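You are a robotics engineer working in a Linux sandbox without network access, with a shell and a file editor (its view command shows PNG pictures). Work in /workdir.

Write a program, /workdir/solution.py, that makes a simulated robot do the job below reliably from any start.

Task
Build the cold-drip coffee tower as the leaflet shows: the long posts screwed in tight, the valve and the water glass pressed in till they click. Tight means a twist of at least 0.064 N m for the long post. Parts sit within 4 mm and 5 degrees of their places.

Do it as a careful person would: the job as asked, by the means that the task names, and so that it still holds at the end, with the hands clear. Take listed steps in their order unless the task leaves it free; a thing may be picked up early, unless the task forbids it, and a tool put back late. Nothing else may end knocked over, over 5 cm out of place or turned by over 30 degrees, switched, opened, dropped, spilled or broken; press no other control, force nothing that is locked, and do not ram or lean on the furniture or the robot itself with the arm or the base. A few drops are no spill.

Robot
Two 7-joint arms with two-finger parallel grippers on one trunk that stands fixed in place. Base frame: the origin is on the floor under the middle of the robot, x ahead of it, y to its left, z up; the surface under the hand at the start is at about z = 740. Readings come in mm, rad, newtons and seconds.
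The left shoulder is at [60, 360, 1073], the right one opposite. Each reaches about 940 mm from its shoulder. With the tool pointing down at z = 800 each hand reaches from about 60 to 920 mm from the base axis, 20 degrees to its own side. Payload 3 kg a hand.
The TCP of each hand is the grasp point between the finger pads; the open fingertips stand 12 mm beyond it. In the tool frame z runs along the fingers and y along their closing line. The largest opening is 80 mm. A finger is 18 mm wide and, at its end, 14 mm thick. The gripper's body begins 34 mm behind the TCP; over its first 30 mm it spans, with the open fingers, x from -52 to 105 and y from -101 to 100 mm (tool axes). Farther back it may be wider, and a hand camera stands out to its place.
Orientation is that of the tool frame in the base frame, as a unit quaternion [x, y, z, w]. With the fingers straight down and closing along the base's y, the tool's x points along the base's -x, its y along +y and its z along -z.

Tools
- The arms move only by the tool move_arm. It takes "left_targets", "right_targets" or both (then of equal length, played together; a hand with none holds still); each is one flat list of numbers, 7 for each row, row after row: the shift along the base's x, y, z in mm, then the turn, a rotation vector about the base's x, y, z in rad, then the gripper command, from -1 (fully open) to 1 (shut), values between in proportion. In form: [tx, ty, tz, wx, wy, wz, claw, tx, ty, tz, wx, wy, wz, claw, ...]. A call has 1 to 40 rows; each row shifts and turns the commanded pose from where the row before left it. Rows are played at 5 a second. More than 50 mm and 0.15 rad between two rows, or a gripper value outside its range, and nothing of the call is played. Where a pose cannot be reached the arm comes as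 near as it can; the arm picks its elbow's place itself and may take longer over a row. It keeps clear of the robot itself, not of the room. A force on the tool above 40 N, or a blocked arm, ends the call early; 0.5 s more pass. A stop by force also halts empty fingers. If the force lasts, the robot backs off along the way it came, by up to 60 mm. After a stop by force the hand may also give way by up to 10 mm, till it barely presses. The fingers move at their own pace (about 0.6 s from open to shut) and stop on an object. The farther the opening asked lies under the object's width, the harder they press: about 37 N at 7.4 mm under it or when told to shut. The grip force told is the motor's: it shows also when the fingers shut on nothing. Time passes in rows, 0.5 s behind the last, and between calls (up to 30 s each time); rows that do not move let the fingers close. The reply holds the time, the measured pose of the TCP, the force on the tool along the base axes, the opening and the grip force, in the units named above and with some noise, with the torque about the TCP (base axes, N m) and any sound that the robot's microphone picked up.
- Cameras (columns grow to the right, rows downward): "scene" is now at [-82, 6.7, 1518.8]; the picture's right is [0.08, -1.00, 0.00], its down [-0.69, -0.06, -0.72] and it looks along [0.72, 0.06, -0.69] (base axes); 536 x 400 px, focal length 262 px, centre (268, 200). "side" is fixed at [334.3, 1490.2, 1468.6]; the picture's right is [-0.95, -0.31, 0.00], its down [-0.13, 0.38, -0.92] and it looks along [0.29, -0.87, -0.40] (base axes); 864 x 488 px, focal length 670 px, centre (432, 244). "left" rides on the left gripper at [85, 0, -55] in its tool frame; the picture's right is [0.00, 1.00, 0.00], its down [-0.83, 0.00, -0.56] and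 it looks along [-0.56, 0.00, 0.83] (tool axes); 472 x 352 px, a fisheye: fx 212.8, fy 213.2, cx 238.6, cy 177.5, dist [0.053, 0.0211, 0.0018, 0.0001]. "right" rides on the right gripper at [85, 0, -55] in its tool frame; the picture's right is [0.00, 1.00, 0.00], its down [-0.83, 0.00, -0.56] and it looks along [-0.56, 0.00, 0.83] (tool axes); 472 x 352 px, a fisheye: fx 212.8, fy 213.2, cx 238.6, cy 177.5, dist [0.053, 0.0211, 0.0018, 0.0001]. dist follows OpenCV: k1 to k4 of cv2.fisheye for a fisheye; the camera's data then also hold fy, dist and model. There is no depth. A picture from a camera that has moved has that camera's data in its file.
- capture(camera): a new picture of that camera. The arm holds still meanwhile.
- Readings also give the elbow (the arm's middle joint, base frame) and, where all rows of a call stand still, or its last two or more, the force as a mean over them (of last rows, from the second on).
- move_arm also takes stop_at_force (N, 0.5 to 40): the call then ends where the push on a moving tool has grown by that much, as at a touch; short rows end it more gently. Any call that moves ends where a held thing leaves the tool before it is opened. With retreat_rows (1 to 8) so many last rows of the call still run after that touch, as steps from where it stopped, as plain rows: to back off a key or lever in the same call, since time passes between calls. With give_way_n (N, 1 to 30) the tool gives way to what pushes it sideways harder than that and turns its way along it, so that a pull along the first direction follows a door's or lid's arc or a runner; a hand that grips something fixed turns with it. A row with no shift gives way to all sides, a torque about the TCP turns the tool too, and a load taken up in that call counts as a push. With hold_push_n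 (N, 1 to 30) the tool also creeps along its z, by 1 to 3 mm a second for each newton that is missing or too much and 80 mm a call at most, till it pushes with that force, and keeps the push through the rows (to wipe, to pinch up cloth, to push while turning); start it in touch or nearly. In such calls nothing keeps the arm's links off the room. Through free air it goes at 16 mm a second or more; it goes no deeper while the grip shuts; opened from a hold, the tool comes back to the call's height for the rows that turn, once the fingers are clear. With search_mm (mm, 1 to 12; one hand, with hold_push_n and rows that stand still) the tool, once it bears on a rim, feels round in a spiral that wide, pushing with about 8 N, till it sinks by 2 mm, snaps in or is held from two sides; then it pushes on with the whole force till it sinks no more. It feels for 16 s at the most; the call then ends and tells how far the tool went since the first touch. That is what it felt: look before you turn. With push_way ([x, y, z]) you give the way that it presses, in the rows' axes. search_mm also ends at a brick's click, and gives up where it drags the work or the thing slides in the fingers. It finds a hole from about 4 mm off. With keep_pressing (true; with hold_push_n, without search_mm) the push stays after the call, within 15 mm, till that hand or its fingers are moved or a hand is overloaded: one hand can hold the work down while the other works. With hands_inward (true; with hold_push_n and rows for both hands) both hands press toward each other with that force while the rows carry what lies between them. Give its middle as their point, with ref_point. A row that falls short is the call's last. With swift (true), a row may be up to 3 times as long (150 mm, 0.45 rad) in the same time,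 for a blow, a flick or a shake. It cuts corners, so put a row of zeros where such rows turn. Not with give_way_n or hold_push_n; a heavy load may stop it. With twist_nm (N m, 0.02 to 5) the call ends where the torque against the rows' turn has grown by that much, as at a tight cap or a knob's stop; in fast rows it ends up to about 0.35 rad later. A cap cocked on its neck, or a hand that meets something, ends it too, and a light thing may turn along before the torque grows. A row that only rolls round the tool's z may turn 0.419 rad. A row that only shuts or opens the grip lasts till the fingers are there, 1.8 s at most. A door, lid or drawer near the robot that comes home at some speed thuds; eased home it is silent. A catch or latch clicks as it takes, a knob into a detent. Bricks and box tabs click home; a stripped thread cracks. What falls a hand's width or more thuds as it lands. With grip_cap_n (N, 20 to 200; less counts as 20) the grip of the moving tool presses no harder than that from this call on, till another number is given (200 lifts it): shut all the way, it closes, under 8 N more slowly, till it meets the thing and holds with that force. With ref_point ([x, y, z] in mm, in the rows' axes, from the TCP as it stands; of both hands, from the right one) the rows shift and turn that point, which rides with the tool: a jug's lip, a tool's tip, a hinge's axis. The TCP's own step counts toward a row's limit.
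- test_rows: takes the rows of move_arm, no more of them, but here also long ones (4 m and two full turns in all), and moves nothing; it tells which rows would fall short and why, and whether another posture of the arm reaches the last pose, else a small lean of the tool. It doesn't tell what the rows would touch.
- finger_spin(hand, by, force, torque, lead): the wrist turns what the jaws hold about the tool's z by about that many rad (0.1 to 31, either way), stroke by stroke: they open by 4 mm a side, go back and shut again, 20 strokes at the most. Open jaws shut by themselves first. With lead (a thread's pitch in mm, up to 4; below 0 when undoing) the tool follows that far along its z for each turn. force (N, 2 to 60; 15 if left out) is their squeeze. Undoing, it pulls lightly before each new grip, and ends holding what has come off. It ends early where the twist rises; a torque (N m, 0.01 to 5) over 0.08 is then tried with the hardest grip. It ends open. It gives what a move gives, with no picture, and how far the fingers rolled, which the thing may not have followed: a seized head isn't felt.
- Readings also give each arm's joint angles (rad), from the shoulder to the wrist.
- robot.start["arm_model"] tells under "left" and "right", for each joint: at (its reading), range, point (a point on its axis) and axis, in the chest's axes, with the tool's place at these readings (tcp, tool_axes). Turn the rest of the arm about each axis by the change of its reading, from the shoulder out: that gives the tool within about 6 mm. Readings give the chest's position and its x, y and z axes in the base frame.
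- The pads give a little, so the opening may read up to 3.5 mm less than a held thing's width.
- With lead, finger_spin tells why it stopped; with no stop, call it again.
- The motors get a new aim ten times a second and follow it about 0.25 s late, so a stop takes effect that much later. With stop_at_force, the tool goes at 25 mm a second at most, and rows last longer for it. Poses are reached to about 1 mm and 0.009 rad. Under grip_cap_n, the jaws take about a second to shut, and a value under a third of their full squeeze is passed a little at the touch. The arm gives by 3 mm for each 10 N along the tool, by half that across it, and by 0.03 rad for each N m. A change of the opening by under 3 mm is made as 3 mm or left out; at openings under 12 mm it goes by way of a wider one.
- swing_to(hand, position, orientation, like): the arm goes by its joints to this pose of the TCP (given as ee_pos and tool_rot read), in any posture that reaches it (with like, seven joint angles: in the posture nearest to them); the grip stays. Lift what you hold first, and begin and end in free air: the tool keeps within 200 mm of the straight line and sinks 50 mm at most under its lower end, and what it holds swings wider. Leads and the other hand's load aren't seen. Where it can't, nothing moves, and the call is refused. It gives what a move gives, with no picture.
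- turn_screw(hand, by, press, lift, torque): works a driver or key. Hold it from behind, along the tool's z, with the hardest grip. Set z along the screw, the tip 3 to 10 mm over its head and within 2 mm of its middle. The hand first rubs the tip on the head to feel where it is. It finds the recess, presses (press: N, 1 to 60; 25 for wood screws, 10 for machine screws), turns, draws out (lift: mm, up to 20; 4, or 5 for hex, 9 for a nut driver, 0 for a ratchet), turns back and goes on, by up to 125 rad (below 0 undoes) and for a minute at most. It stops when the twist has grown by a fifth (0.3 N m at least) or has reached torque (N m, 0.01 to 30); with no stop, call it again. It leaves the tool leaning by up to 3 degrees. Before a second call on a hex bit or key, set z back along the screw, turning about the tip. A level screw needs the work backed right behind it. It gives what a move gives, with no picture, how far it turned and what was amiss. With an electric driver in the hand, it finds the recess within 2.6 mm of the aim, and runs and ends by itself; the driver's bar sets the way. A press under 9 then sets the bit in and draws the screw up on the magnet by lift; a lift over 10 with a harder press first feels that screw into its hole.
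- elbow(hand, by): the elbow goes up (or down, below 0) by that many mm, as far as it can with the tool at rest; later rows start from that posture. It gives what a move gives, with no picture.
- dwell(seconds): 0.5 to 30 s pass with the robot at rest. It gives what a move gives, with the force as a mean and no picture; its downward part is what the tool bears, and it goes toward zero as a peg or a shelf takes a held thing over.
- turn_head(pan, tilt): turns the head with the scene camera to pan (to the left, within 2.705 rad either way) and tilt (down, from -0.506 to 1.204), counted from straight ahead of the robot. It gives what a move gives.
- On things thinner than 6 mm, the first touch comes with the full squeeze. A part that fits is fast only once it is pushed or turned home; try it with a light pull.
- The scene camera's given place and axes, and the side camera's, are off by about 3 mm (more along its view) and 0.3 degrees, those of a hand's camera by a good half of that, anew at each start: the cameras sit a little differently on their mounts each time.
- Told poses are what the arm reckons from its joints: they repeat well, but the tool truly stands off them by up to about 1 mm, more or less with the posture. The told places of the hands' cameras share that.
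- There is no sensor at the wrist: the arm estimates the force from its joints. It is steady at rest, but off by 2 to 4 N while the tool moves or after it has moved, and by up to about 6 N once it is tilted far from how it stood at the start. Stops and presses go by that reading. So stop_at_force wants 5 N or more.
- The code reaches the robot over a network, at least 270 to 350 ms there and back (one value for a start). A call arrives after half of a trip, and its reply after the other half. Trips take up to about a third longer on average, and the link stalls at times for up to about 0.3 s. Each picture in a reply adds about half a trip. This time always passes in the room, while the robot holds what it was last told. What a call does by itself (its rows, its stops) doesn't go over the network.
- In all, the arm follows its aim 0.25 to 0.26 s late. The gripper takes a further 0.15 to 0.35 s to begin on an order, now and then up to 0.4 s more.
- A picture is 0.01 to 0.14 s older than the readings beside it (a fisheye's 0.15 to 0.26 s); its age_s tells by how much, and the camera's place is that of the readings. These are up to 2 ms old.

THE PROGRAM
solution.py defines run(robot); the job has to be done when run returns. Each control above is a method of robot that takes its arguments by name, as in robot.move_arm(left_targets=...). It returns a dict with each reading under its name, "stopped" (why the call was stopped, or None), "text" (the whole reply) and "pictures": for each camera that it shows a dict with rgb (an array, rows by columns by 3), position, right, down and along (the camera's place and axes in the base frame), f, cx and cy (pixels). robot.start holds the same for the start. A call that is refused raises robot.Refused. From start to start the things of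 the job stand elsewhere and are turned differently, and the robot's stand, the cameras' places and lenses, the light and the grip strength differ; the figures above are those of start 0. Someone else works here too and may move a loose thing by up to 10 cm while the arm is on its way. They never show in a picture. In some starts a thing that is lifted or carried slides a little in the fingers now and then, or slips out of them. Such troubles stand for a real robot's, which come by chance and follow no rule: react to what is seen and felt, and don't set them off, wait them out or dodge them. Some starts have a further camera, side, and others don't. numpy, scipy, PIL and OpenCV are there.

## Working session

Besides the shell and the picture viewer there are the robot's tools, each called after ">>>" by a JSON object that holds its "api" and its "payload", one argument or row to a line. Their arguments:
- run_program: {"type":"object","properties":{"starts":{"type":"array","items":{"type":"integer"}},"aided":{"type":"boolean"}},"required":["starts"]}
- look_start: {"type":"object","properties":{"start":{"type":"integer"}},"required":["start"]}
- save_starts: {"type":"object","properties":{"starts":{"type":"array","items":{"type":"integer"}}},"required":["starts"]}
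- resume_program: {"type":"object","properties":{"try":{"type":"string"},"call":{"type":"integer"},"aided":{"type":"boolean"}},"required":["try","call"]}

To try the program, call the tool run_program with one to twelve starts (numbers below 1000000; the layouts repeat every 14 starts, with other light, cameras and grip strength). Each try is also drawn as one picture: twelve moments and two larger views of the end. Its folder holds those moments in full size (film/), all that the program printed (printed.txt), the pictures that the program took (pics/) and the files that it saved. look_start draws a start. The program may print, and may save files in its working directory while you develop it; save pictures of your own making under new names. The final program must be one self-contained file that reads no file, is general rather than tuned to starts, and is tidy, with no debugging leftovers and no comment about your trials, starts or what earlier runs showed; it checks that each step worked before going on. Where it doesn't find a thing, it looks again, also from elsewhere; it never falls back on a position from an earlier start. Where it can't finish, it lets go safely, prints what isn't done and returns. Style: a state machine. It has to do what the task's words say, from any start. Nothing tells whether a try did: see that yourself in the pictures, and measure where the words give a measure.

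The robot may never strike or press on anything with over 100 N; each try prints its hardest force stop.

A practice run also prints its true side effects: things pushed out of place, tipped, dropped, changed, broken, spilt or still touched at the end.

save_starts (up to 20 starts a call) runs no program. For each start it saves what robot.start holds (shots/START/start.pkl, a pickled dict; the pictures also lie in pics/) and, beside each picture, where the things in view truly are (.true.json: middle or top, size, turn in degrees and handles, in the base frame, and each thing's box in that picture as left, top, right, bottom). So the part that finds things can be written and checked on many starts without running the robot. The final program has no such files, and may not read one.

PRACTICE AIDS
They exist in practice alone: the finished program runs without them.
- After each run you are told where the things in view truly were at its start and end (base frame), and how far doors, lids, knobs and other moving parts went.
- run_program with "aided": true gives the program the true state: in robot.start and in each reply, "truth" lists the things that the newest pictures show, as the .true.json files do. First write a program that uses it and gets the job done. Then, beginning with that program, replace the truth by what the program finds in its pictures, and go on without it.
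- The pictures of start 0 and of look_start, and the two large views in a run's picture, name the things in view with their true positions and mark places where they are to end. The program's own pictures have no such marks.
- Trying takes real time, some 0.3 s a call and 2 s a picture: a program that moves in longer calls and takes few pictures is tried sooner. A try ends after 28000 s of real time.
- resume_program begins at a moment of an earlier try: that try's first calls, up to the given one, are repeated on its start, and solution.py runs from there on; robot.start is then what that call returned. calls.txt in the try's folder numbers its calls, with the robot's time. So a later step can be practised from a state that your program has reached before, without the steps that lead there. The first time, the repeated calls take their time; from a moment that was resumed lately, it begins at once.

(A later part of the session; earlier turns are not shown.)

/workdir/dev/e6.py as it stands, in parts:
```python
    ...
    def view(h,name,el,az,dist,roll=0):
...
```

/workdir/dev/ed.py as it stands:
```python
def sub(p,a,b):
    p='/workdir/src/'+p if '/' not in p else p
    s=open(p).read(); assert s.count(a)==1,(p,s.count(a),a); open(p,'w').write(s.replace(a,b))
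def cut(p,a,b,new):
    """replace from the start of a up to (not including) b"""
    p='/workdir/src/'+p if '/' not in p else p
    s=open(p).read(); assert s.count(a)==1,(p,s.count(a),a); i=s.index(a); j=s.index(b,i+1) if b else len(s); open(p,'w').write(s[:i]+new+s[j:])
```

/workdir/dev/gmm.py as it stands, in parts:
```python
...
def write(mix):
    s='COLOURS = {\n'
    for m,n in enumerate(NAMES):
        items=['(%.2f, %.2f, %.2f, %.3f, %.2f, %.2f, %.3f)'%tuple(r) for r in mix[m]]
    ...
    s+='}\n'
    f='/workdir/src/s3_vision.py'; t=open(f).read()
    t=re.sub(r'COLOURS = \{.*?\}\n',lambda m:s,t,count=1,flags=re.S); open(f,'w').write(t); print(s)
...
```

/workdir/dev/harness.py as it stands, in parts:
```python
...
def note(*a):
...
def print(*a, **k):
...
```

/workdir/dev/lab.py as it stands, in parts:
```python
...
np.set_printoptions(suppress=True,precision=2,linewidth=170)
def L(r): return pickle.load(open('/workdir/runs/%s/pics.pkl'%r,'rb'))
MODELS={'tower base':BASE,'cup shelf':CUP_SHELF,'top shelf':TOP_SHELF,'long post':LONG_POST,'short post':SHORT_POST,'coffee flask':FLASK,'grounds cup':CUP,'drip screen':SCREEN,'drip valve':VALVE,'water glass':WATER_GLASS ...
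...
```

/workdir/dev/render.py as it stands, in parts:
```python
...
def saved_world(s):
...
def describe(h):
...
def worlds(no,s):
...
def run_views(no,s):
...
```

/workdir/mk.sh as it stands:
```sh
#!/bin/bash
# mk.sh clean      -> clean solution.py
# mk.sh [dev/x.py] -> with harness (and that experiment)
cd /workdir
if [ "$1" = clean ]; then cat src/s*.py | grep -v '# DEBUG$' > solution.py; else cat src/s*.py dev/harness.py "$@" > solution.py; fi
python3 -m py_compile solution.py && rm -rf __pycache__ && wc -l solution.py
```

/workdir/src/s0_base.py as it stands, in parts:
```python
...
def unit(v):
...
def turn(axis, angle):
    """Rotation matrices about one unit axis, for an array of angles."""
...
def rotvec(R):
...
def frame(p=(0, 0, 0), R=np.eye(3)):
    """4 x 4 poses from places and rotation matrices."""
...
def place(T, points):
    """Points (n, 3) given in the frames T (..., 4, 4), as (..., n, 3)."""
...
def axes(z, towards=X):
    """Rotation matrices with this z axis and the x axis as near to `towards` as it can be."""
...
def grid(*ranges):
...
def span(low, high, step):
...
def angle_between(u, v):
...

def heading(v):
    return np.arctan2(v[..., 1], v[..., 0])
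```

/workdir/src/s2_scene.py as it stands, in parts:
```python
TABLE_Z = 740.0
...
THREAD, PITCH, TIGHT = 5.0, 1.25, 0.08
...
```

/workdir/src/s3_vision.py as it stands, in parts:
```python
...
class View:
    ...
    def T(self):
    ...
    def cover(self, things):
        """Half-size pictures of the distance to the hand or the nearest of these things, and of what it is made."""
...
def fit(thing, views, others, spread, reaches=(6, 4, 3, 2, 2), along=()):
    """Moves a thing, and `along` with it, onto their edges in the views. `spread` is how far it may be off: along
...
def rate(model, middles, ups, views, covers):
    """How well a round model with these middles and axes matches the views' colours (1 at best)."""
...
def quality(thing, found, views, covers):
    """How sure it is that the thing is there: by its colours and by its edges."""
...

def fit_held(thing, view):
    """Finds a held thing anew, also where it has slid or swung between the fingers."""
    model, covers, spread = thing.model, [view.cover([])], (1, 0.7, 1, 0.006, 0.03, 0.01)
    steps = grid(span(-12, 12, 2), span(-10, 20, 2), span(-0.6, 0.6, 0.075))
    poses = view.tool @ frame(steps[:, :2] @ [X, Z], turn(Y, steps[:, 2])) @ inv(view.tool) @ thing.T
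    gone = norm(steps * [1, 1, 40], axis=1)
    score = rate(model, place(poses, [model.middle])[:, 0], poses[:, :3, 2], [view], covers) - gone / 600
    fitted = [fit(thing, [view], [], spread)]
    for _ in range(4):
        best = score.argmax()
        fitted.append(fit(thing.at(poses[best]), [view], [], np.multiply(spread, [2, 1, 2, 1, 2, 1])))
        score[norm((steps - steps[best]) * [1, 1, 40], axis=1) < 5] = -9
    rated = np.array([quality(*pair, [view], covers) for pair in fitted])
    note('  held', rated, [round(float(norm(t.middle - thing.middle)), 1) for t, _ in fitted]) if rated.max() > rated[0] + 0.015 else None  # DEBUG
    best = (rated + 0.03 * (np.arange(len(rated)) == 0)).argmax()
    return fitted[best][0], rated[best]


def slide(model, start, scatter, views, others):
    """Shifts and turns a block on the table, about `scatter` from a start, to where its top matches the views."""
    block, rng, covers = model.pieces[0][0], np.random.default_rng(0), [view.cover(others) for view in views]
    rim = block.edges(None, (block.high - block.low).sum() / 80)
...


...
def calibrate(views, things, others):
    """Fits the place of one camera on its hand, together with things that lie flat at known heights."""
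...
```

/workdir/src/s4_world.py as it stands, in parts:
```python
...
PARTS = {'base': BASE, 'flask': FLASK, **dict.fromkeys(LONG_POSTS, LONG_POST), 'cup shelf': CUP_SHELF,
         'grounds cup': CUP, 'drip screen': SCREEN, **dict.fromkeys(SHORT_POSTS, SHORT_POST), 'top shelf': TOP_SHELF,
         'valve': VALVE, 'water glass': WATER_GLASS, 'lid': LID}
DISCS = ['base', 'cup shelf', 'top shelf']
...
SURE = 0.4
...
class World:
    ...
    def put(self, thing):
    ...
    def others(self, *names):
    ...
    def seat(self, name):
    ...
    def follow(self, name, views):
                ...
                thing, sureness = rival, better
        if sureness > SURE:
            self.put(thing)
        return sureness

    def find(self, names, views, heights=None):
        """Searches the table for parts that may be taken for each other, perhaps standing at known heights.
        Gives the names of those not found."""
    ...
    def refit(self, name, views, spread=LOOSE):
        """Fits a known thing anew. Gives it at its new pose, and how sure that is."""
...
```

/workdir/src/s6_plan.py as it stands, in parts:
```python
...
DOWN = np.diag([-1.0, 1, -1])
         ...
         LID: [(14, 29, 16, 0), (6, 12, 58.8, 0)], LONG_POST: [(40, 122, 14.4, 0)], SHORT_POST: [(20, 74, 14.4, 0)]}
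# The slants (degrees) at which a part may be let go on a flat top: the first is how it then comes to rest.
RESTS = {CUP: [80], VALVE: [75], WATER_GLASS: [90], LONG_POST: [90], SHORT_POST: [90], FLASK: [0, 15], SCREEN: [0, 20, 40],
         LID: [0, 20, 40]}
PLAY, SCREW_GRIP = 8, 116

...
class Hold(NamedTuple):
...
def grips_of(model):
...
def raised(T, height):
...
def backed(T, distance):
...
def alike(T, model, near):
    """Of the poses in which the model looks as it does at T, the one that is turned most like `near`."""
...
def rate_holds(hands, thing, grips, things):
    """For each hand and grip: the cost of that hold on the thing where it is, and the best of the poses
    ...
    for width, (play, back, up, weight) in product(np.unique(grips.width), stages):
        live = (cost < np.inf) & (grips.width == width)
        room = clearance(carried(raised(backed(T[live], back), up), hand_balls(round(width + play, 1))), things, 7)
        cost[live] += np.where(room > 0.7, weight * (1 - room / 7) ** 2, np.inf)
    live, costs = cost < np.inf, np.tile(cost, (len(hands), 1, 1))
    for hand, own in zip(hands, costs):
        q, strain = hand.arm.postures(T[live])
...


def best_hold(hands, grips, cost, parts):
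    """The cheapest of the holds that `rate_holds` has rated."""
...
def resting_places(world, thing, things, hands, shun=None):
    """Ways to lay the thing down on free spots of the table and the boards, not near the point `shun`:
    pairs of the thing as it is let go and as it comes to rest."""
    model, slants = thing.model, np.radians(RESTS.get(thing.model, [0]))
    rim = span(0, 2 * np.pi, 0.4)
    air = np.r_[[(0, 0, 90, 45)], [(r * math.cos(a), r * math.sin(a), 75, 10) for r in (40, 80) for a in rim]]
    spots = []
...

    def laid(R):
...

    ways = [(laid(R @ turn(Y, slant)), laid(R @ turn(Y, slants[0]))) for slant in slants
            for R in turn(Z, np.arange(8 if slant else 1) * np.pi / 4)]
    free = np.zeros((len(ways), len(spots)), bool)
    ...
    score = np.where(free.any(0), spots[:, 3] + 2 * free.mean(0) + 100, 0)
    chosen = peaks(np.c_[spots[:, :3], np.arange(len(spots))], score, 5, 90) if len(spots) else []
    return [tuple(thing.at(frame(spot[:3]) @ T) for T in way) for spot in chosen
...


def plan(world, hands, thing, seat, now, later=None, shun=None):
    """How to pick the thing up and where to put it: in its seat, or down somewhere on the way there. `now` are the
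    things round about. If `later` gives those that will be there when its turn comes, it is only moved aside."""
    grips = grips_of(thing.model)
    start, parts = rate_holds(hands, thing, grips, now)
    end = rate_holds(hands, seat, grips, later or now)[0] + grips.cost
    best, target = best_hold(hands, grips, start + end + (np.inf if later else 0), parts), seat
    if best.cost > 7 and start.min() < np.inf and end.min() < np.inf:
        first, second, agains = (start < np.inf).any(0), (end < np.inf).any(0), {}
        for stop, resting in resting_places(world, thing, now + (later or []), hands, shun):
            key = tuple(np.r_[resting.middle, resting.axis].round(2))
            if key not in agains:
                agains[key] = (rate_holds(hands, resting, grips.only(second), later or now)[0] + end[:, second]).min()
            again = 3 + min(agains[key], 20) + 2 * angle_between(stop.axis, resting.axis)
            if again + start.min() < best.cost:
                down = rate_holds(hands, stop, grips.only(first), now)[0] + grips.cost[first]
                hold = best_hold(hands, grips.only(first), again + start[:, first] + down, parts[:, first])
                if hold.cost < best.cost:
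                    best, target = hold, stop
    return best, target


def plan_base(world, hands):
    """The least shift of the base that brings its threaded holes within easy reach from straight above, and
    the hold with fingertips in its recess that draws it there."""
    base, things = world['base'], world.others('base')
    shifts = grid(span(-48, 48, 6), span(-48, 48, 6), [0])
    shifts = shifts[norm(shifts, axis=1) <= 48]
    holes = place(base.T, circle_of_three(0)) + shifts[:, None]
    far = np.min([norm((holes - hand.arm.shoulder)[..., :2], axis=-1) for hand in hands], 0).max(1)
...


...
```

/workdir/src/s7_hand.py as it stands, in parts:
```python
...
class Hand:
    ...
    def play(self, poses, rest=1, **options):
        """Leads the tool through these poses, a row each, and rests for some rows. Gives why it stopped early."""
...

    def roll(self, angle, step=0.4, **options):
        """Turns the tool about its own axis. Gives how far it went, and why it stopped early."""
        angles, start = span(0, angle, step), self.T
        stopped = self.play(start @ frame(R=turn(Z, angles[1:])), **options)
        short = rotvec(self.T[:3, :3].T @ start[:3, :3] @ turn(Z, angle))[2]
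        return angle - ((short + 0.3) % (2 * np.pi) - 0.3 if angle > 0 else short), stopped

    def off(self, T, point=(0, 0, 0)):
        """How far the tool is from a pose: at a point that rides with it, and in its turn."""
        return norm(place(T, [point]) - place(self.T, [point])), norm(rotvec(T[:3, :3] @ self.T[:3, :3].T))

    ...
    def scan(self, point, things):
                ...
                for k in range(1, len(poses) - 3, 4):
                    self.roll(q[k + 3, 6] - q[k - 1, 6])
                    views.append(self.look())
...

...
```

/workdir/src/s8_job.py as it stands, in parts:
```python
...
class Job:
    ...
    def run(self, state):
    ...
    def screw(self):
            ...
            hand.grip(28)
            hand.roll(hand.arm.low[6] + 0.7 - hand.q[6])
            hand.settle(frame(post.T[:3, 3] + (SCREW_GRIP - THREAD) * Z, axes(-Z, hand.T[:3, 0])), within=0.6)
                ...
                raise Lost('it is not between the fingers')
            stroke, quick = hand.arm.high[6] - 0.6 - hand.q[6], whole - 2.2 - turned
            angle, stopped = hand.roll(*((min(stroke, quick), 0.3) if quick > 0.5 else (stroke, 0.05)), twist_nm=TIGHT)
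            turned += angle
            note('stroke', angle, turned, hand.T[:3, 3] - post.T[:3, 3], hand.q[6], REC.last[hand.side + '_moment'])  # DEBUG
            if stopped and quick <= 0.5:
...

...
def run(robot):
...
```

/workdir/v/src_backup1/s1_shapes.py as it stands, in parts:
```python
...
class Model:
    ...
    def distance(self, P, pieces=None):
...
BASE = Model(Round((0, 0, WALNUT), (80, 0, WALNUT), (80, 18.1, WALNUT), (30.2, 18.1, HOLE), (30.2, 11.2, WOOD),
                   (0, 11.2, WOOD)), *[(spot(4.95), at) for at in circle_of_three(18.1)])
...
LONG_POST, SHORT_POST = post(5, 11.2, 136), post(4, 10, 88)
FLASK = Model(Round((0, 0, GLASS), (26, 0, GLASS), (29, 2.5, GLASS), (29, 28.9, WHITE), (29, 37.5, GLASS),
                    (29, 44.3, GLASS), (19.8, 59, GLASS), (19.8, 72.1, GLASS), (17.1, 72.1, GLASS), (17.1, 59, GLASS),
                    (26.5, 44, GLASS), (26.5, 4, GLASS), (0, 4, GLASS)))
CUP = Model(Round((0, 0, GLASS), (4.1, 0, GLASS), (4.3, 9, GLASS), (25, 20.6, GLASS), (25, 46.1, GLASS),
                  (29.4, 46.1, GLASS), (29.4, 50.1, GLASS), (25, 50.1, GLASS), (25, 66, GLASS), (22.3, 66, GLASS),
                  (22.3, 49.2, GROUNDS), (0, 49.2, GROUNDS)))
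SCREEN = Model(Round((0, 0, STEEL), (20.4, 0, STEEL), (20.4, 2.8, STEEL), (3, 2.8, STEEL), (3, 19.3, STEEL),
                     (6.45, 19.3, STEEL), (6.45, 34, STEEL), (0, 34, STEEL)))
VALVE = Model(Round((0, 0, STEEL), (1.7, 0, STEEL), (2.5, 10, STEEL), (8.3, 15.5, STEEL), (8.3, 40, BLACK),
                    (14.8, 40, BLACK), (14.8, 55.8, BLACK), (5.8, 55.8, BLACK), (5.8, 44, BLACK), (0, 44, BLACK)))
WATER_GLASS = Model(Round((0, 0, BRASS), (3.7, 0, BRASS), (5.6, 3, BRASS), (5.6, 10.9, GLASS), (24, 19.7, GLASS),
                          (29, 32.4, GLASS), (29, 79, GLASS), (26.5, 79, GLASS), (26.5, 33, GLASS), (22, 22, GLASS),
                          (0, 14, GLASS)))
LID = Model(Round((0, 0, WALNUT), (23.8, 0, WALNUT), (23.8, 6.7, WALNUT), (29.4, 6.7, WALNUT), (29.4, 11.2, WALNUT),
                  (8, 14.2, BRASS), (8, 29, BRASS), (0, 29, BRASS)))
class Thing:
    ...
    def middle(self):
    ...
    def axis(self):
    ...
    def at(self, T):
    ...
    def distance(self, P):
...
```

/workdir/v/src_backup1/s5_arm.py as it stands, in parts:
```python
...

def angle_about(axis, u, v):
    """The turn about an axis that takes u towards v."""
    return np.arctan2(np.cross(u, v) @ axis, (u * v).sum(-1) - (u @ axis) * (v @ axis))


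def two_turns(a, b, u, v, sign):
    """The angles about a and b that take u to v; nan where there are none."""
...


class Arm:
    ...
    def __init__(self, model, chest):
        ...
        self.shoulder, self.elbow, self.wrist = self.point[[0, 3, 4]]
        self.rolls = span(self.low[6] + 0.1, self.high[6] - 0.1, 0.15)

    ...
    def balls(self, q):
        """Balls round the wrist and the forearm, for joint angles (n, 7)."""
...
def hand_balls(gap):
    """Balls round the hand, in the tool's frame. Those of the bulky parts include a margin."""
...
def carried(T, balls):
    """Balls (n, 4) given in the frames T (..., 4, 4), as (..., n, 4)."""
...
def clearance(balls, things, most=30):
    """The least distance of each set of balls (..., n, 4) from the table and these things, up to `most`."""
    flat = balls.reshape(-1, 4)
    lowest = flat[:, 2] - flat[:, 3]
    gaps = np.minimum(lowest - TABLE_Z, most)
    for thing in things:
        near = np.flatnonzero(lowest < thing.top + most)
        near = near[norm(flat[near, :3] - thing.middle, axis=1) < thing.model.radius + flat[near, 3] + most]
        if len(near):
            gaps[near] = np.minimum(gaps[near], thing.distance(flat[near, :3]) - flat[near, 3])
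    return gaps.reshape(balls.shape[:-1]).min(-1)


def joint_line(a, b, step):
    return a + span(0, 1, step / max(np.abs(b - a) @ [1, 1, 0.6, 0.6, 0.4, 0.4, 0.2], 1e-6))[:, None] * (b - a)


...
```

View /workdir/v/a.png

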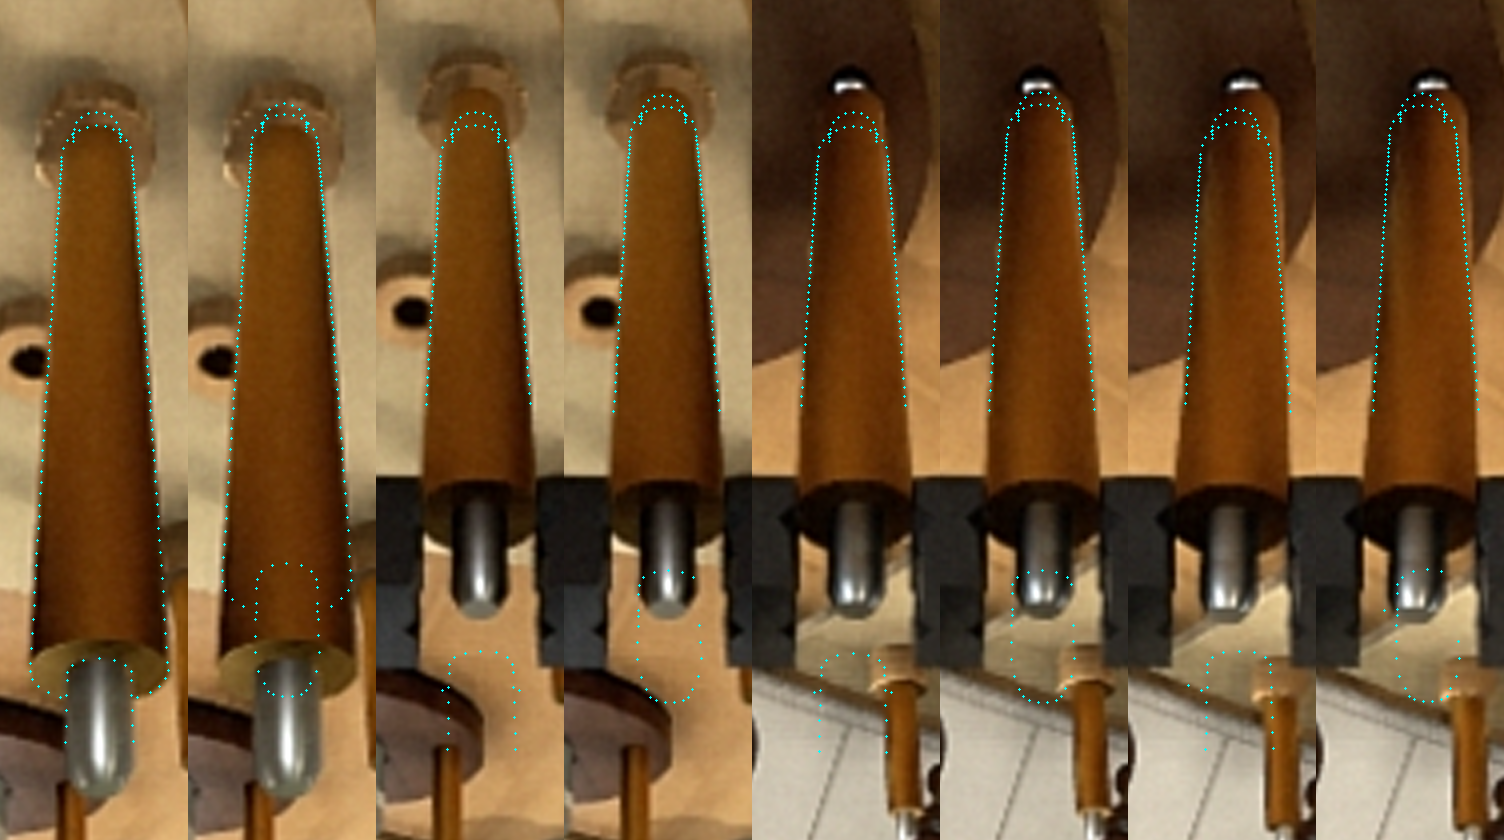

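```bash
cd /workdir/dev; python3 - <<'E'
from ed import *
p='s3_vision.py'
cut(p,"def fit_held(","def slide(model",'''def fit_held(thing, view):
    """Finds a held thing anew, also where it has slid down or swung between the fingers."""
    model, covers, spread = thing.model, [view.cover([])], np.array([0.7, 0.5, 0.7, 0.005, 0.012, 0.01])
    down = unit(-view.tool[2, :3] * [1, 0, 1])
    steps = grid(span(-4, 4, 2), span(-6, 24, 1.5), span(-0.9, 0.9, 0.06))
    poses = view.tool @ frame(steps[:, :2] @ [np.cross(Y, down), down], turn(Y, steps[:, 2])) @ inv(view.tool) @ thing.T
    odds = np.abs(steps) @ [0.008, 0.0005, 0.05]
    score = rate(model, place(poses, [model.middle])[:, 0], poses[:, :3, 2], [view], covers) - odds
    fitted, doubts = [fit(thing, [view], [], spread)], [0]
    for _ in range(5):
        best = score.argmax()
        fitted.append(fit(thing.at(poses[best]), [view], [], 2 * spread))
        doubts.append(0.035 + odds[best] + 0.2 * abs(steps[best, 2]) * (model is LONG_POST))
        score[norm((steps - steps[best]) * [0.5, 1, 30], axis=1) < 4] = -9
    rated = np.array([quality(*pair, [view], covers) for pair in fitted])
    note('  held', rated, np.array(doubts), [round(float(norm(t.middle - thing.middle)), 1) for t, _ in fitted]) if rated.max() > rated[0] + 0.03 else None  # DEBUG
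    best = (rated - doubts).argmax()
    return fitted[best][0], rated[best]


''')
sub(p," + 0.2 * abs(steps[best, 2]) * (model is LONG_POST)","")
sub(p,"odds = np.abs(steps) @ [0.008, 0.0005, 0.05]","odds = np.abs(steps) @ [0.008, 0.0005, 0.001 * model.radius]")
p='s4_world.py'
sub(p,'''        if sureness > SURE:
            self.put(thing)
        return sureness''','''        if sureness > SURE:
            self.put(thing)
            if thing.axis[2] > 0.999:
                self.put(thing.at(frame(thing.middle, axes(Z, thing.T[:3, 0])) @ frame(-thing.model.middle)))
                self.put(self.refit(name, views, (1, 1, 1, 1e-4, 1e-4, 0.03))[0])
        return sureness''')
p='s7_hand.py'
sub(p,"self.roll(q[k + 3, 6] - q[k - 1, 6])","self.roll(self.arm.sense * (q[k + 3, 6] - q[k - 1, 6]))")
cut(p,"    def roll(self","    def off(self",'''    def roll(self, angle, step=0.4, **options):
        """Turns the tool about its own axis. Gives why it stopped early."""
        return self.play(self.T @ frame(R=turn(Z, span(0, angle, step)[1:])), **options)

    def roll_room(self):
        """How far the tool can roll back and forth without the last joint nearing its ends."""
        return sorted(self.arm.sense * (np.array([self.arm.low[6] + 0.65, self.arm.high[6] - 0.65]) - self.q[6]))

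''')
sub('s5_arm.py',"        self.rolls = span(","        self.sense = np.sign(self.axis[6] @ self.tool[:3, 2])\n        self.rolls = span(")
p='s8_job.py'
sub(p,"hand.roll(hand.arm.low[6] + 0.7 - hand.q[6])","hand.roll(hand.roll_room()[0])")
cut(p,"            stroke, quick = ","            note('stroke'",'''            stroke, quick, start = hand.roll_room()[1], whole - 2.2 - turned, hand.T
            stopped = hand.roll(*((min(stroke, quick), 0.3) if quick > 0.5 else (stroke, 0.05)), twist_nm=TIGHT)
            angle = (rotvec(start[:3, :3].T @ hand.T[:3, :3])[2] + 0.5) % (2 * np.pi) - 0.5
            turned += angle
''')
E
cat > t10.py <<'E'
from render import *
log,V,hands=run_views(15,5); w=worlds(15,5)[0]
S=[v for n,v in V.items() if n<35 and v.hand=='left']; fl=DISCS+['post board','glass board']
calibrate(S,[w[n] for n in fl],w.others())
ns=[n for n in V if 93<n<104]; t=w['long post 2']; t=t.at(alike(t.T,t.model,V[ns[0]].tool@frame(R=DOWN))); G=inv(V[ns[0]].tool)@t.T
for n in ns:
    x,q=fit_held(t.at(V[n].tool@G),V[n]); G2=inv(V[n].tool)@x.T; print(q,(G2-G)[:3,3],G2[:3,2]); G=G2
log,V,hands=run_views(15,9); w=worlds(15,9)[-1]; n='drip screen'; t=w[n]; g=grips_of(t.model)
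def phis(c): 
    k=(c<np.inf).any(0); return sorted(set(np.round(np.degrees(np.arctan2(g.T[k,2,0],-g.T[k,2,2]))).astype(int).tolist()))
print('all',phis(np.zeros((1,len(g.T)))))
print('start',phis(rate_holds(hands,t,g,w.others(n))[0]),'alone',phis(rate_holds(hands,t,g,[])[0]))
print('seat',phis(rate_holds(hands,w.seat(n),g,w.others(n))[0]))
R=resting_places(w,t,w.others(n),hands); print(len(R))
for a,b in R[:17:4]: print(a.middle,a.axis,phis(rate_holds(hands,a,g,w.others(n))[0]))
E
python3 t10.py
```

```text
0.6645598330779635 [ 0.58  0.47 -0.68] [-0.01  0.   -1.  ]
 held [0.5 0.54 0.51 0.64 0.64 0.53] [0.  0.08 0.06 0.05 0.05 0.07] [0.6, 17.0, 23.4, 23.3, 19.1, 20.2]
0.6405045701092513 [-4.74  0.72 23.15] [ 0.04  0.   -1.  ]
 held [0.58 0.54 0.53 0.55 0.5 0.62] [0.  0.05 0.06 0.07 0.05 0.08] [0.2, 11.6, 5.0, 18.5, 10.9, 6.7]
0.5840419890256568 [ 0.29  0.39 -0.11] [ 0.04 -0.   -1.  ]
0.5099280800921928 [ 0.21  1.16 -0.4 ] [ 0.03 -0.   -1.  ]
all [-135, -120, -105, -90, -75, -60, -45, -30, -15, 0, 15, 30, 45, 60, 75, 90, 105, 120, 135]
start [-135, -120, -105, 135] alone [-135, -120, -105, -90, -75, 90, 105, 120, 135]
seat [-60, -45, -30, -15, 0, 15, 30, 45, 60]
85
[624.48 -51.52 757.  ] [0. 0. 1.] [-30, -15, 0, 15, 30, 45, 60]
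[624.48 -51.52 762.95] [-0.24  0.24  0.94] [-45, -30, -15, 0, 15, 30, 45, 60, 75]
[624.48 -51.52 762.95] [ 0.24 -0.24  0.94] [-60, -45, -30, -15, 0, 15, 30, 45, 60, 75]
[624.48 -51.52 766.14] [-0.45  0.45  0.77] [-75, -60, -45, -30, -15, 0, 15, 30, 45, 60, 75, 90]
[624.48 -51.52 766.14] [ 0.45 -0.45  0.77] [-75, -60, -45, -30, -15, 0, 15, 30, 45, 60, 75, 90]
```

```bash
cd /workdir/dev; python3 - <<'E'
from ed import *
p='s3_vision.py'
cut(p,"def fit_held(","def slide(model",'''def fit_held(thing, view):
    """Finds a held thing anew, also where its weight has made it slide or swing between the fingers."""
    model, covers, spread = thing.model, [view.cover([])], np.array([0.7, 0.5, 0.7, 0.005, 0.012, 0.01])
    down, weight = unit(-view.tool[2, :3] * [1, 0, 1]), place(inv(view.tool), [thing.middle])[0]
    steps = grid(span(-6, 24, 1.5), span(0, np.clip(angle_about(Y, weight, down), -1, 1), 0.05))
    poses = view.tool @ frame(steps[:, :1] * down, turn(Y, steps[:, 1])) @ inv(view.tool) @ thing.T
    score = rate(model, place(poses, [model.middle])[:, 0], poses[:, :3, 2], [view], covers)
    fitted = [fit(thing, [view], [], spread)]
    for _ in range(6):
        best = score.argmax()
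        fitted.append(fit(thing.at(poses[best]), [view], [], 1.5 * spread))
        score[norm((steps - steps[best]) * [1, 30], axis=1) < 2.5] = -9
    rated = np.array([quality(*pair, [view], covers) for pair in fitted])
    note('  held', rated, [round(float(norm(t.middle - thing.middle)), 1) for t, _ in fitted]) if rated.max() > rated[0] + 0.025 else None  # DEBUG
    best = rated.argmax() if rated.max() > rated[0] + 0.04 else 0
    return fitted[best][0], rated[best]


''')
cut('s5_arm.py',"def angle_about(","def two_turns","")
sub('s0_base.py',"def heading(v):\n    return np.arctan2(v[..., 1], v[..., 0])\n",'''def angle_about(axis, u, v):
    """The turn about an axis that takes u towards v."""
    return np.arctan2(np.cross(u, v) @ axis, (u * v).sum(-1) - (u @ axis) * (v @ axis))
''')
sub('/workdir/dev/lab.py',"def L(r)","def heading(v): return np.arctan2(v[..., 1], v[..., 0])\ndef L(r)")
p='s6_plan.py'
cut(p,"# The slants (degrees)","PLAY, SCREW",'''# The slants (degrees) at which a part may be let go on a flat top, and those at which it then comes to rest.
RESTS = {CUP: {80: 80}, VALVE: {75: 75}, WATER_GLASS: {90: 90}, LONG_POST: {90: 90}, SHORT_POST: {90: 90},
         FLASK: {0: 0, 15: 0, 90: 90}, SCREEN: {0: 0, 20: 0, 42: 0, 114: 114}, LID: {0: 0, 20: 0, 42: 0, 140: 140}}
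''')
sub(p,"    model, slants = thing.model, np.radians(RESTS.get(thing.model, [0]))\n    rim = span(0, 2 * np.pi, 0.4)\n","    model, rim = thing.model, span(0, 2 * np.pi, 0.4)\n")
sub(p,'''    ways = [(laid(R @ turn(Y, slant)), laid(R @ turn(Y, slants[0]))) for slant in slants
            for R in turn(Z, np.arange(8 if slant else 1) * np.pi / 4)]''','''    ways = [[laid(R @ slant) for slant in turn(Y, np.radians(slants))] for slants in RESTS.get(model, {0: 0}).items()
            for R in turn(Z, np.arange(8 if slants[0] else 1) * np.pi / 4)]''')
sub(p,"score, 5, 90)","score, 4, 90)")
cut(p,"def plan(world","def plan_base",'''def plan(world, hands, thing, seat, now, later=None, shun=None):
    """How to pick the thing up and where to put it: in its seat, or down at one of two stops on the way there.
    `now` are the things round about. If `later` gives those at the time of its turn, it is only moved aside."""
    grips, rated = grips_of(thing.model), {}

    def costs(lying, things):
        key = tuple(np.r_[lying.middle, lying.axis].round(2)), id(things)
        if key not in rated:
            rated[key] = rate_holds(hands, lying, grips, things)[0]
        return rated[key]

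    start, parts = rate_holds(hands, thing, grips, now)
    onward = costs(seat, later or now) + grips.cost
    best, target = best_hold(hands, grips, start + onward + (np.inf if later else 0), parts), seat
    for bearable in (7, 20):
        if best.cost > bearable and max(start.min(), onward.min()) < np.inf:
            offers = [onward]
            for stop, resting in resting_places(world, thing, now + (later or []), hands, shun):
                again = 3 + (costs(resting, later or now) + onward).min() + 2 * angle_between(stop.axis, resting.axis)
                if again + start.min() < best.cost:
                    offers.append(costs(stop, now) + grips.cost + again)
                    hold = best_hold(hands, grips, start + offers[-1], parts)
                    if hold.cost < best.cost:
                        best, target = hold, stop
            onward = np.min(offers, 0)
    return best, target


''')
E
cat > t10.py <<'E'
from render import *
log,V,hands=run_views(15,5); w=worlds(15,5)[0]
S=[v for n,v in V.items() if n<35 and v.hand=='left']; fl=DISCS+['post board','glass board']
calibrate(S,[w[n] for n in fl],w.others())
ns=[n for n in V if 93<n<104]; t=w['long post 2']; t=t.at(alike(t.T,t.model,V[ns[0]].tool@frame(R=DOWN))); G=inv(V[ns[0]].tool)@t.T
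for n in ns:
    x,q=fit_held(t.at(V[n].tool@G),V[n]); G2=inv(V[n].tool)@x.T; print(q,(G2-G)[:3,3],G2[:3,2]); G=G2
log,V,hands=run_views(15,9); w=worlds(15,9)[-1]; n='drip screen'
for k in range(3):
    t0=time.time(); h,t=plan(w,hands,w[n],w.seat(n),w.others(n)); print(describe(h),t.middle,t.axis,time.time()-t0); w.put(t)
    if t.middle[2]>800: break
E
python3 t10.py
```

```text
0.6645598330779635 [ 0.58  0.47 -0.68] [-0.01  0.   -1.  ]
 held [0.5 0.62 0.63 0.55 0.53 0.52 0.5 ] [0.6, 21.5, 20.5, 16.9, 12.1, 9.0, 0.7]
0.6257385527785793 [-0.57  0.41 20.45] [ 0.01  0.   -1.  ]
0.5843544219121294 [-0.31  0.27 -0.04] [ 0.01  0.   -1.  ]
 held [0.47 0.56 0.52 0.57 0.5 0.46 0.42] [1.0, 1.5, 4.7, 2.9, 5.9, 9.1, 11.9]
0.5669898796328232 [-0.28  2.32  2.44] [ 0.   -0.01 -1.  ]
r c12.9 tilt8 phi-120 h24 [624.48 -51.52 752.86] [-0.65  0.65 -0.41] 83.87593412399292
l c8.4 tilt24 phi90 h21 [624.48 -51.52 766.28] [0.47 0.47 0.74] 72.48383355140686
r c2.0 tilt3 phi-45 h34 [742.96 105.44 900.8 ] [0. 0. 1.] 1.5941226482391357
```

```bash
cd /workdir/dev; cat > t11.py <<'E'
from render import *
import cProfile,pstats
w=worlds(15,9)[-1]; _,hands=saved_world(9); n='drip screen'
for m in set(PARTS.values())-{BASE}: print([k for k in PARTS if PARTS[k] is m][0],len(grips_of(m).T),end='; ')
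print(len(hand_balls(20)))
R=resting_places(w,w[n],w.others(n),hands); g=grips_of(SCREEN)
cProfile.run('for a,b in R[:100:8]: rate_holds(hands,a,g,w.others(n))','/tmp/p')
pstats.Stats('/tmp/p').sort_stats('cumtime').print_stats(9)
E
OMP_NUM_THREADS=1 python3 t11.py | grep -v '^$' | cut -c1-140
```

```text
lid 231; valve 377; cup shelf 64; short post 1 350; drip screen 200; flask 287; water glass 245; long post 1 277; grounds cup 179; top shelf
Wed Dec 30 23:06:56 2026    /tmp/p
         128188 function calls in 9.968 seconds
   Ordered by: cumulative time
   List reduced from 179 to 9 due to restriction <9>
   ncalls  tottime  percall  cumtime  percall filename:lineno(function)
        1    0.000    0.000    9.968    9.968 {built-in method builtins.exec}
        1    0.000    0.000    9.968    9.968 <string>:1(<module>)
       13    0.038    0.003    9.968    0.767 /workdir/src/s6_plan.py:87(rate_holds)
      104    2.872    0.028    6.195    0.060 /workdir/src/s5_arm.py:106(clearance)
       78    0.029    0.000    3.310    0.042 /workdir/src/s5_arm.py:60(postures)
       78    1.110    0.014    3.208    0.041 /workdir/src/s5_arm.py:32(inverse)
     2704    2.700    0.001    2.700    0.001 {method 'reduce' of 'numpy.ufunc' objects}
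      663    0.725    0.001    0.733    0.001 /workdir/src/s0_base.py:32(turn)
```

```bash
cd /workdir/dev; python3 - <<'E'
from ed import *
cut('s5_arm.py',"    flat = balls.reshape(-1, 4)","def joint_line",'''    flat = balls.reshape(-1, 4)
    lowest = flat[:, 2] - flat[:, 3]
    gaps = np.minimum(lowest - TABLE_Z, most)
    low = np.arange(len(flat))
    for thing in sorted(things, key=lambda thing: -thing.top):
        low = near = low[lowest[low] < thing.top + most]
        for k in (1, 0):
            near = near[np.abs(flat[near, k] - thing.middle[k]) < thing.model.radius + flat[near, 3] + most]
        if len(near):
            gaps[near] = np.minimum(gaps[near], thing.distance(flat[near, :3]) - flat[near, 3])
    return gaps.reshape(balls.shape[:-1]).min(-1)


''')
p='s6_plan.py'
sub(p,'''        live = (cost < np.inf) & (grips.width == width)
        room = clearance(carried(raised(backed(T[live], back), up), hand_balls(round(width + play, 1))), things, 7)
''','''        poses, balls = raised(backed(T, back), up), hand_balls(round(width + play, 1))
        live = (cost < np.inf) & (grips.width == width)
        cost[live] += np.where((poses[live][:, 2, :3] @ balls[:, :3].T - balls[:, 3]).min(1) + poses[live][:, 2, 3] > TABLE_Z, 0, np.inf)
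        live &= cost < np.inf
        room = clearance(carried(poses[live], balls), things, 7)
''') if False else None
sub(p,'''    live, costs = cost < np.inf, np.tile(cost, (len(hands), 1, 1))
''','''    cost[cost > np.sort(cost, 0)[:10][-1]] = np.inf
    live, costs = cost < np.inf, np.tile(cost, (len(hands), 1, 1))
''') if False else None
E
OMP_NUM_THREADS=1 python3 t11.py | grep -v '^$' | cut -c1-140 | sed -n '3p;9,12p'; cd ..; ./mk.sh
```

```text
         108809 function calls in 9.819 seconds
       13    0.076    0.006    9.818    0.755 /workdir/src/s6_plan.py:87(rate_holds)
       78    0.046    0.001    4.666    0.060 /workdir/src/s5_arm.py:60(postures)
       78    1.558    0.020    4.528    0.058 /workdir/src/s5_arm.py:32(inverse)
      104    2.210    0.021    4.475    0.043 /workdir/src/s5_arm.py:106(clearance)
1919 solution.py
```

>>> {"api": "run_program", "payload": {
  "starts": [1,5,8,9],
  "aided": true
}}

```text
start 1: the program ran to its end; ended at 1603 s after 917 calls; force stops 0; side effects: wj short post1 on the floor; picture: runs/016_start1/film.png
truly, at the start (base frame, mm): tower base middle [734.0, 75.0, 749.0], turned -100.0 degrees; cup shelf middle [768.0, 442.0, 773.0], turned -85.0 degrees; top shelf middle [766.0, -318.0, 774.0], turned -90.0 degrees; short post middle [729.0, 299.0, 795.0], turned -85.0 degrees; short post middle [784.0, 304.0, 795.0], turned -85.0 degrees; short post middle [838.0, 309.0, 795.0], turned -85.0 degrees; coffee flask middle [654.0, -169.0, 786.0], turned 83.0 degrees; grounds cup middle [618.0, -439.0, 773.0], turned 69.0 degrees; drip screen middle [592.0, -339.0, 767.0], turned 87.0 degrees; walnut lid middle [648.0, 226.0, 760.0], turned 112.0 degrees; long post middle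 [643.0, 487.0, 819.0], turned -85.0 degrees; long post middle [649.0, 428.0, 819.0], turned -85.0 degrees; long post middle [654.0, 368.0, 819.0], turned -85.0 degrees; drip valve middle [774.0, -62.0, 752.0], turned -172.0 degrees; water glass middle [923.0, -144.0, 769.0], turned -33.0 degrees; post board middle [733.0, 390.0, 754.0], turned -85.0 degrees
truly, at the end (base frame, mm): tower base middle [723.0, 81.0, 749.0], turned -99.0 degrees; cup shelf middle [722.0, 81.0, 881.0], turned 141.0 degrees; top shelf middle [766.0, -318.0, 774.0], turned -90.0 degrees; short post middle [661.0, 90.0, 919.0], turned 66.0 degrees; short post middle [388.0, 813.0, 8.0], turned -170.0 degrees; short post middle [838.0, 309.0, 795.0], turned -85.0 degrees; coffee flask middle [723.0, 81.0, 787.0], turned 90.0 degrees; grounds cup middle [721.0, 81.0, 867.0], turned 143.0 degrees; walnut lid middle [648.0, 226.0, 760.0], turned 112.0 degrees; long post middle [784.0, 71.0, 815.0], turned 155.0 degrees; long post middle [684.0, 32.0, 815.0], turned -54.0 degrees; long post middle [700.0, 138.0, 816.0], turned -114.0 degrees; drip valve middle [774.0, -62.0, 752.0], turned -172.0 degrees; water glass middle [923.0, -144.0, 769.0], turned -33.0 degrees; glassware board middle [711.0, -271.0, 769.0], turned -90.0 degrees
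grounds cup: the grounds cup has slipped out
grounds cup: it lies otherwise than it did
short post 2: it has slipped out
short post 2: it is nowhere to be seen
short post 2: it is nowhere to be seen
short post 2: it is nowhere to be seen
short post 2: it is nowhere to be seen
short post 2: it is no longer there
short post 2: it is nowhere to be seen
short post 2: it is no longer there
Not done: short post 2, short post 3, top shelf, valve, water glass, lid

start 5: the program ran to its end; ended at 1274 s after 710 calls; force stops 1, the hardest at 40 N; side effects: none; picture: runs/016_start5/film.png
truly, at the start (base frame, mm): tower base middle [706.0, 3.0, 749.0], turned -67.0 degrees; cup shelf middle [800.0, 376.0, 773.0], turned -89.0 degrees; top shelf middle [805.0, -372.0, 774.0], turned -110.0 degrees; short post middle [750.0, 237.0, 795.0], turned -89.0 degrees; short post middle [805.0, 238.0, 795.0], turned -89.0 degrees; short post middle [860.0, 239.0, 795.0], turned -89.0 degrees; coffee flask middle [697.0, -160.0, 786.0], turned -97.0 degrees; grounds cup middle [687.0, -273.0, 785.0], turned -110.0 degrees; drip screen middle [643.0, -333.0, 767.0], turned -74.0 degrees; walnut lid middle [602.0, 164.0, 754.0], turned -115.0 degrees; long post middle [679.0, 431.0, 819.0], turned -89.0 degrees; long post middle [680.0, 371.0, 819.0], turned -89.0 degrees; long post middle [681.0, 311.0, 819.0], turned -89.0 degrees; drip valve middle [828.0, -235.0, 762.0], turned 56.0 degrees; water glass middle [897.0, -151.0, 771.0], turned -32.0 degrees; post board middle [761.0, 327.0, 754.0], turned -89.0 degrees
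truly, at the end (base frame, mm): tower base middle [706.0, 4.0, 749.0], turned -68.0 degrees; cup shelf middle [706.0, 3.0, 882.0], turned 172.0 degrees; top shelf middle [706.0, 2.0, 963.0], turned 172.0 degrees; short post middle [714.0, 65.0, 919.0], turned -129.0 degrees; short post middle [648.0, -20.0, 920.0], turned -98.0 degrees; short post middle [754.0, -35.0, 920.0], turned -116.0 degrees; coffee flask middle [705.0, 4.0, 787.0], turned 58.0 degrees; grounds cup middle [705.0, 4.0, 868.0], turned -28.0 degrees; drip screen middle [705.0, 3.0, 902.0], turned 38.0 degrees; walnut lid middle [707.0, 3.0, 1066.0], turned 41.0 degrees; long post middle [697.0, -57.0, 816.0], turned -144.0 degrees; long post middle [657.0, 42.0, 815.0], turned 118.0 degrees; long post middle [763.0, 27.0, 816.0], turned -70.0 degrees; drip valve middle [705.0, 2.0, 963.0], turned -101.0 degrees; water glass middle [705.0, 2.0, 1019.0], turned -98.0 degrees
grounds cup: it is no longer there
The tower is built.

start 8: the program ran to its end; ended at 1546 s after 864 calls; force stops 0; side effects: none; picture: runs/016_start8/film.png
truly, at the start (base frame, mm): tower base middle [737.0, -3.0, 749.0], turned -90.0 degrees; cup shelf middle [803.0, 386.0, 773.0], turned -90.0 degrees; top shelf middle [806.0, -372.0, 774.0], turned -102.0 degrees; short post middle [751.0, 247.0, 795.0], turned -90.0 degrees; short post middle [806.0, 247.0, 795.0], turned -90.0 degrees; short post middle [861.0, 247.0, 795.0], turned -90.0 degrees; coffee flask middle [672.0, -202.0, 786.0], turned -34.0 degrees; grounds cup middle [676.0, -290.0, 785.0], turned -102.0 degrees; drip screen middle [615.0, -343.0, 767.0], turned -99.0 degrees; walnut lid middle [630.0, 232.0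, 764.0], turned -141.0 degrees; long post middle [683.0, 442.0, 819.0], turned -90.0 degrees; long post middle [683.0, 382.0, 819.0], turned -90.0 degrees; long post middle [683.0, 322.0, 819.0], turned -90.0 degrees; drip valve middle [616.0, -106.0, 752.0], turned 36.0 degrees; water glass middle [915.0, -232.0, 779.0], turned -163.0 degrees; post board middle [763.0, 337.0, 754.0], turned -90.0 degrees
truly, at the end (base frame, mm): tower base middle [700.0, -24.0, 749.0], turned -95.0 degrees; cup shelf middle [700.0, -23.0, 881.0], turned 145.0 degrees; top shelf middle [700.0, -23.0, 975.0], turned 154.0 degrees; short post middle [638.0, -18.0, 920.0], turned -65.0 degrees; short post middle [726.0, -80.0, 919.0], turned -172.0 degrees; short post middle [735.0, 28.0, 919.0], turned 160.0 degrees; coffee flask middle [699.0, -25.0, 787.0], turned 122.0 degrees; grounds cup middle [700.0, -23.0, 867.0], turned 13.0 degrees; drip screen middle [699.0, -24.0, 901.0], turned 76.0 degrees; walnut lid middle [701.0, -21.0, 1079.0], turned 115.0 degrees; long post middle [761.0, -29.0, 815.0], turned -29.0 degrees; long post middle [664.0, -75.0, 815.0], turned 27.0 degrees; long post middle [673.0, 32.0, 816.0], turned -128.0 degrees; drip valve middle [700.0, -23.0, 976.0], turned 146.0 degrees; water glass middle [700.0, -22.0, 1032.0], turned 53.0 degrees
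water glass: it lies otherwise than it did
water glass: it lies otherwise than it did
water glass: it lies otherwise than it did
The tower is built.

start 9: the program ran to its end; ended at 1778 s after 1044 calls; force stops 0; side effects: wj globe is still touched; picture: runs/016_start9/film.png
truly, at the start (base frame, mm): tower base middle [746.0, 101.0, 749.0], turned -72.0 degrees; cup shelf middle [797.0, 415.0, 773.0], turned -92.0 degrees; top shelf middle [832.0, -278.0, 774.0], turned -82.0 degrees; short post middle [741.0, 278.0, 795.0], turned -92.0 degrees; short post middle [796.0, 277.0, 795.0], turned -92.0 degrees; short post middle [851.0, 275.0, 795.0], turned -92.0 degrees; coffee flask middle [660.0, -149.0, 786.0], turned -91.0 degrees; grounds cup middle [577.0, -289.0, 766.0], turned 82.0 degrees; drip screen middle [637.0, -376.0, 763.0], turned -22.0 degrees; walnut lid middle [591.0, 211.0, 754.0], turned 118.0 degrees; long post middle [679.0, 476.0, 819.0], turned -92.0 degrees; long post middle [677.0, 416.0, 819.0], turned -92.0 degrees; long post middle [675.0, 356.0, 819.0], turned -92.0 degrees; drip valve middle [561.0, -35.0, 752.0], turned -166.0 degrees; water glass middle [873.0, -113.0, 779.0], turned 11.0 degrees; glassware board middle [771.0, -239.0, 769.0], turned -82.0 degrees
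truly, at the end (base frame, mm): tower base middle [742.0, 106.0, 749.0], turned -77.0 degrees; cup shelf middle [743.0, 106.0, 882.0], turned 163.0 degrees; top shelf middle [742.0, 109.0, 976.0], turned -84.0 degrees; short post middle [761.0, 166.0, 920.0], turned -108.0 degrees; short post middle [682.0, 92.0, 920.0], turned -91.0 degrees; short post middle [785.0, 60.0, 920.0], turned -107.0 degrees; coffee flask middle [742.0, 106.0, 787.0], turned 162.0 degrees; grounds cup middle [743.0, 105.0, 868.0], turned 107.0 degrees; drip screen middle [745.0, 105.0, 902.0], turned 172.0 degrees; walnut lid middle [591.0, 211.0, 754.0], turned 118.0 degrees; long post middle [723.0, 47.0, 816.0], turned -4.0 degrees; long post middle [699.0, 151.0, 816.0], turned 4.0 degrees; long post middle [802.0, 120.0, 815.0], turned -52.0 degrees; drip valve middle [742.0, 109.0, 976.0], turned 57.0 degrees; water glass middle [813.0, -319.0, 790.0], turned -90.0 degrees; glassware board middle [771.0, -239.0, 769.0], turned -82.0 degrees
water glass: it lies otherwise than it did
water glass: it lies otherwise than it did
water glass: it does not go in
water glass: it does not go in
water glass: the right hand met something
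water glass: the right hand met something
water glass: the right hand met something
water glass: the right hand met something
Not done: water glass, lid
```

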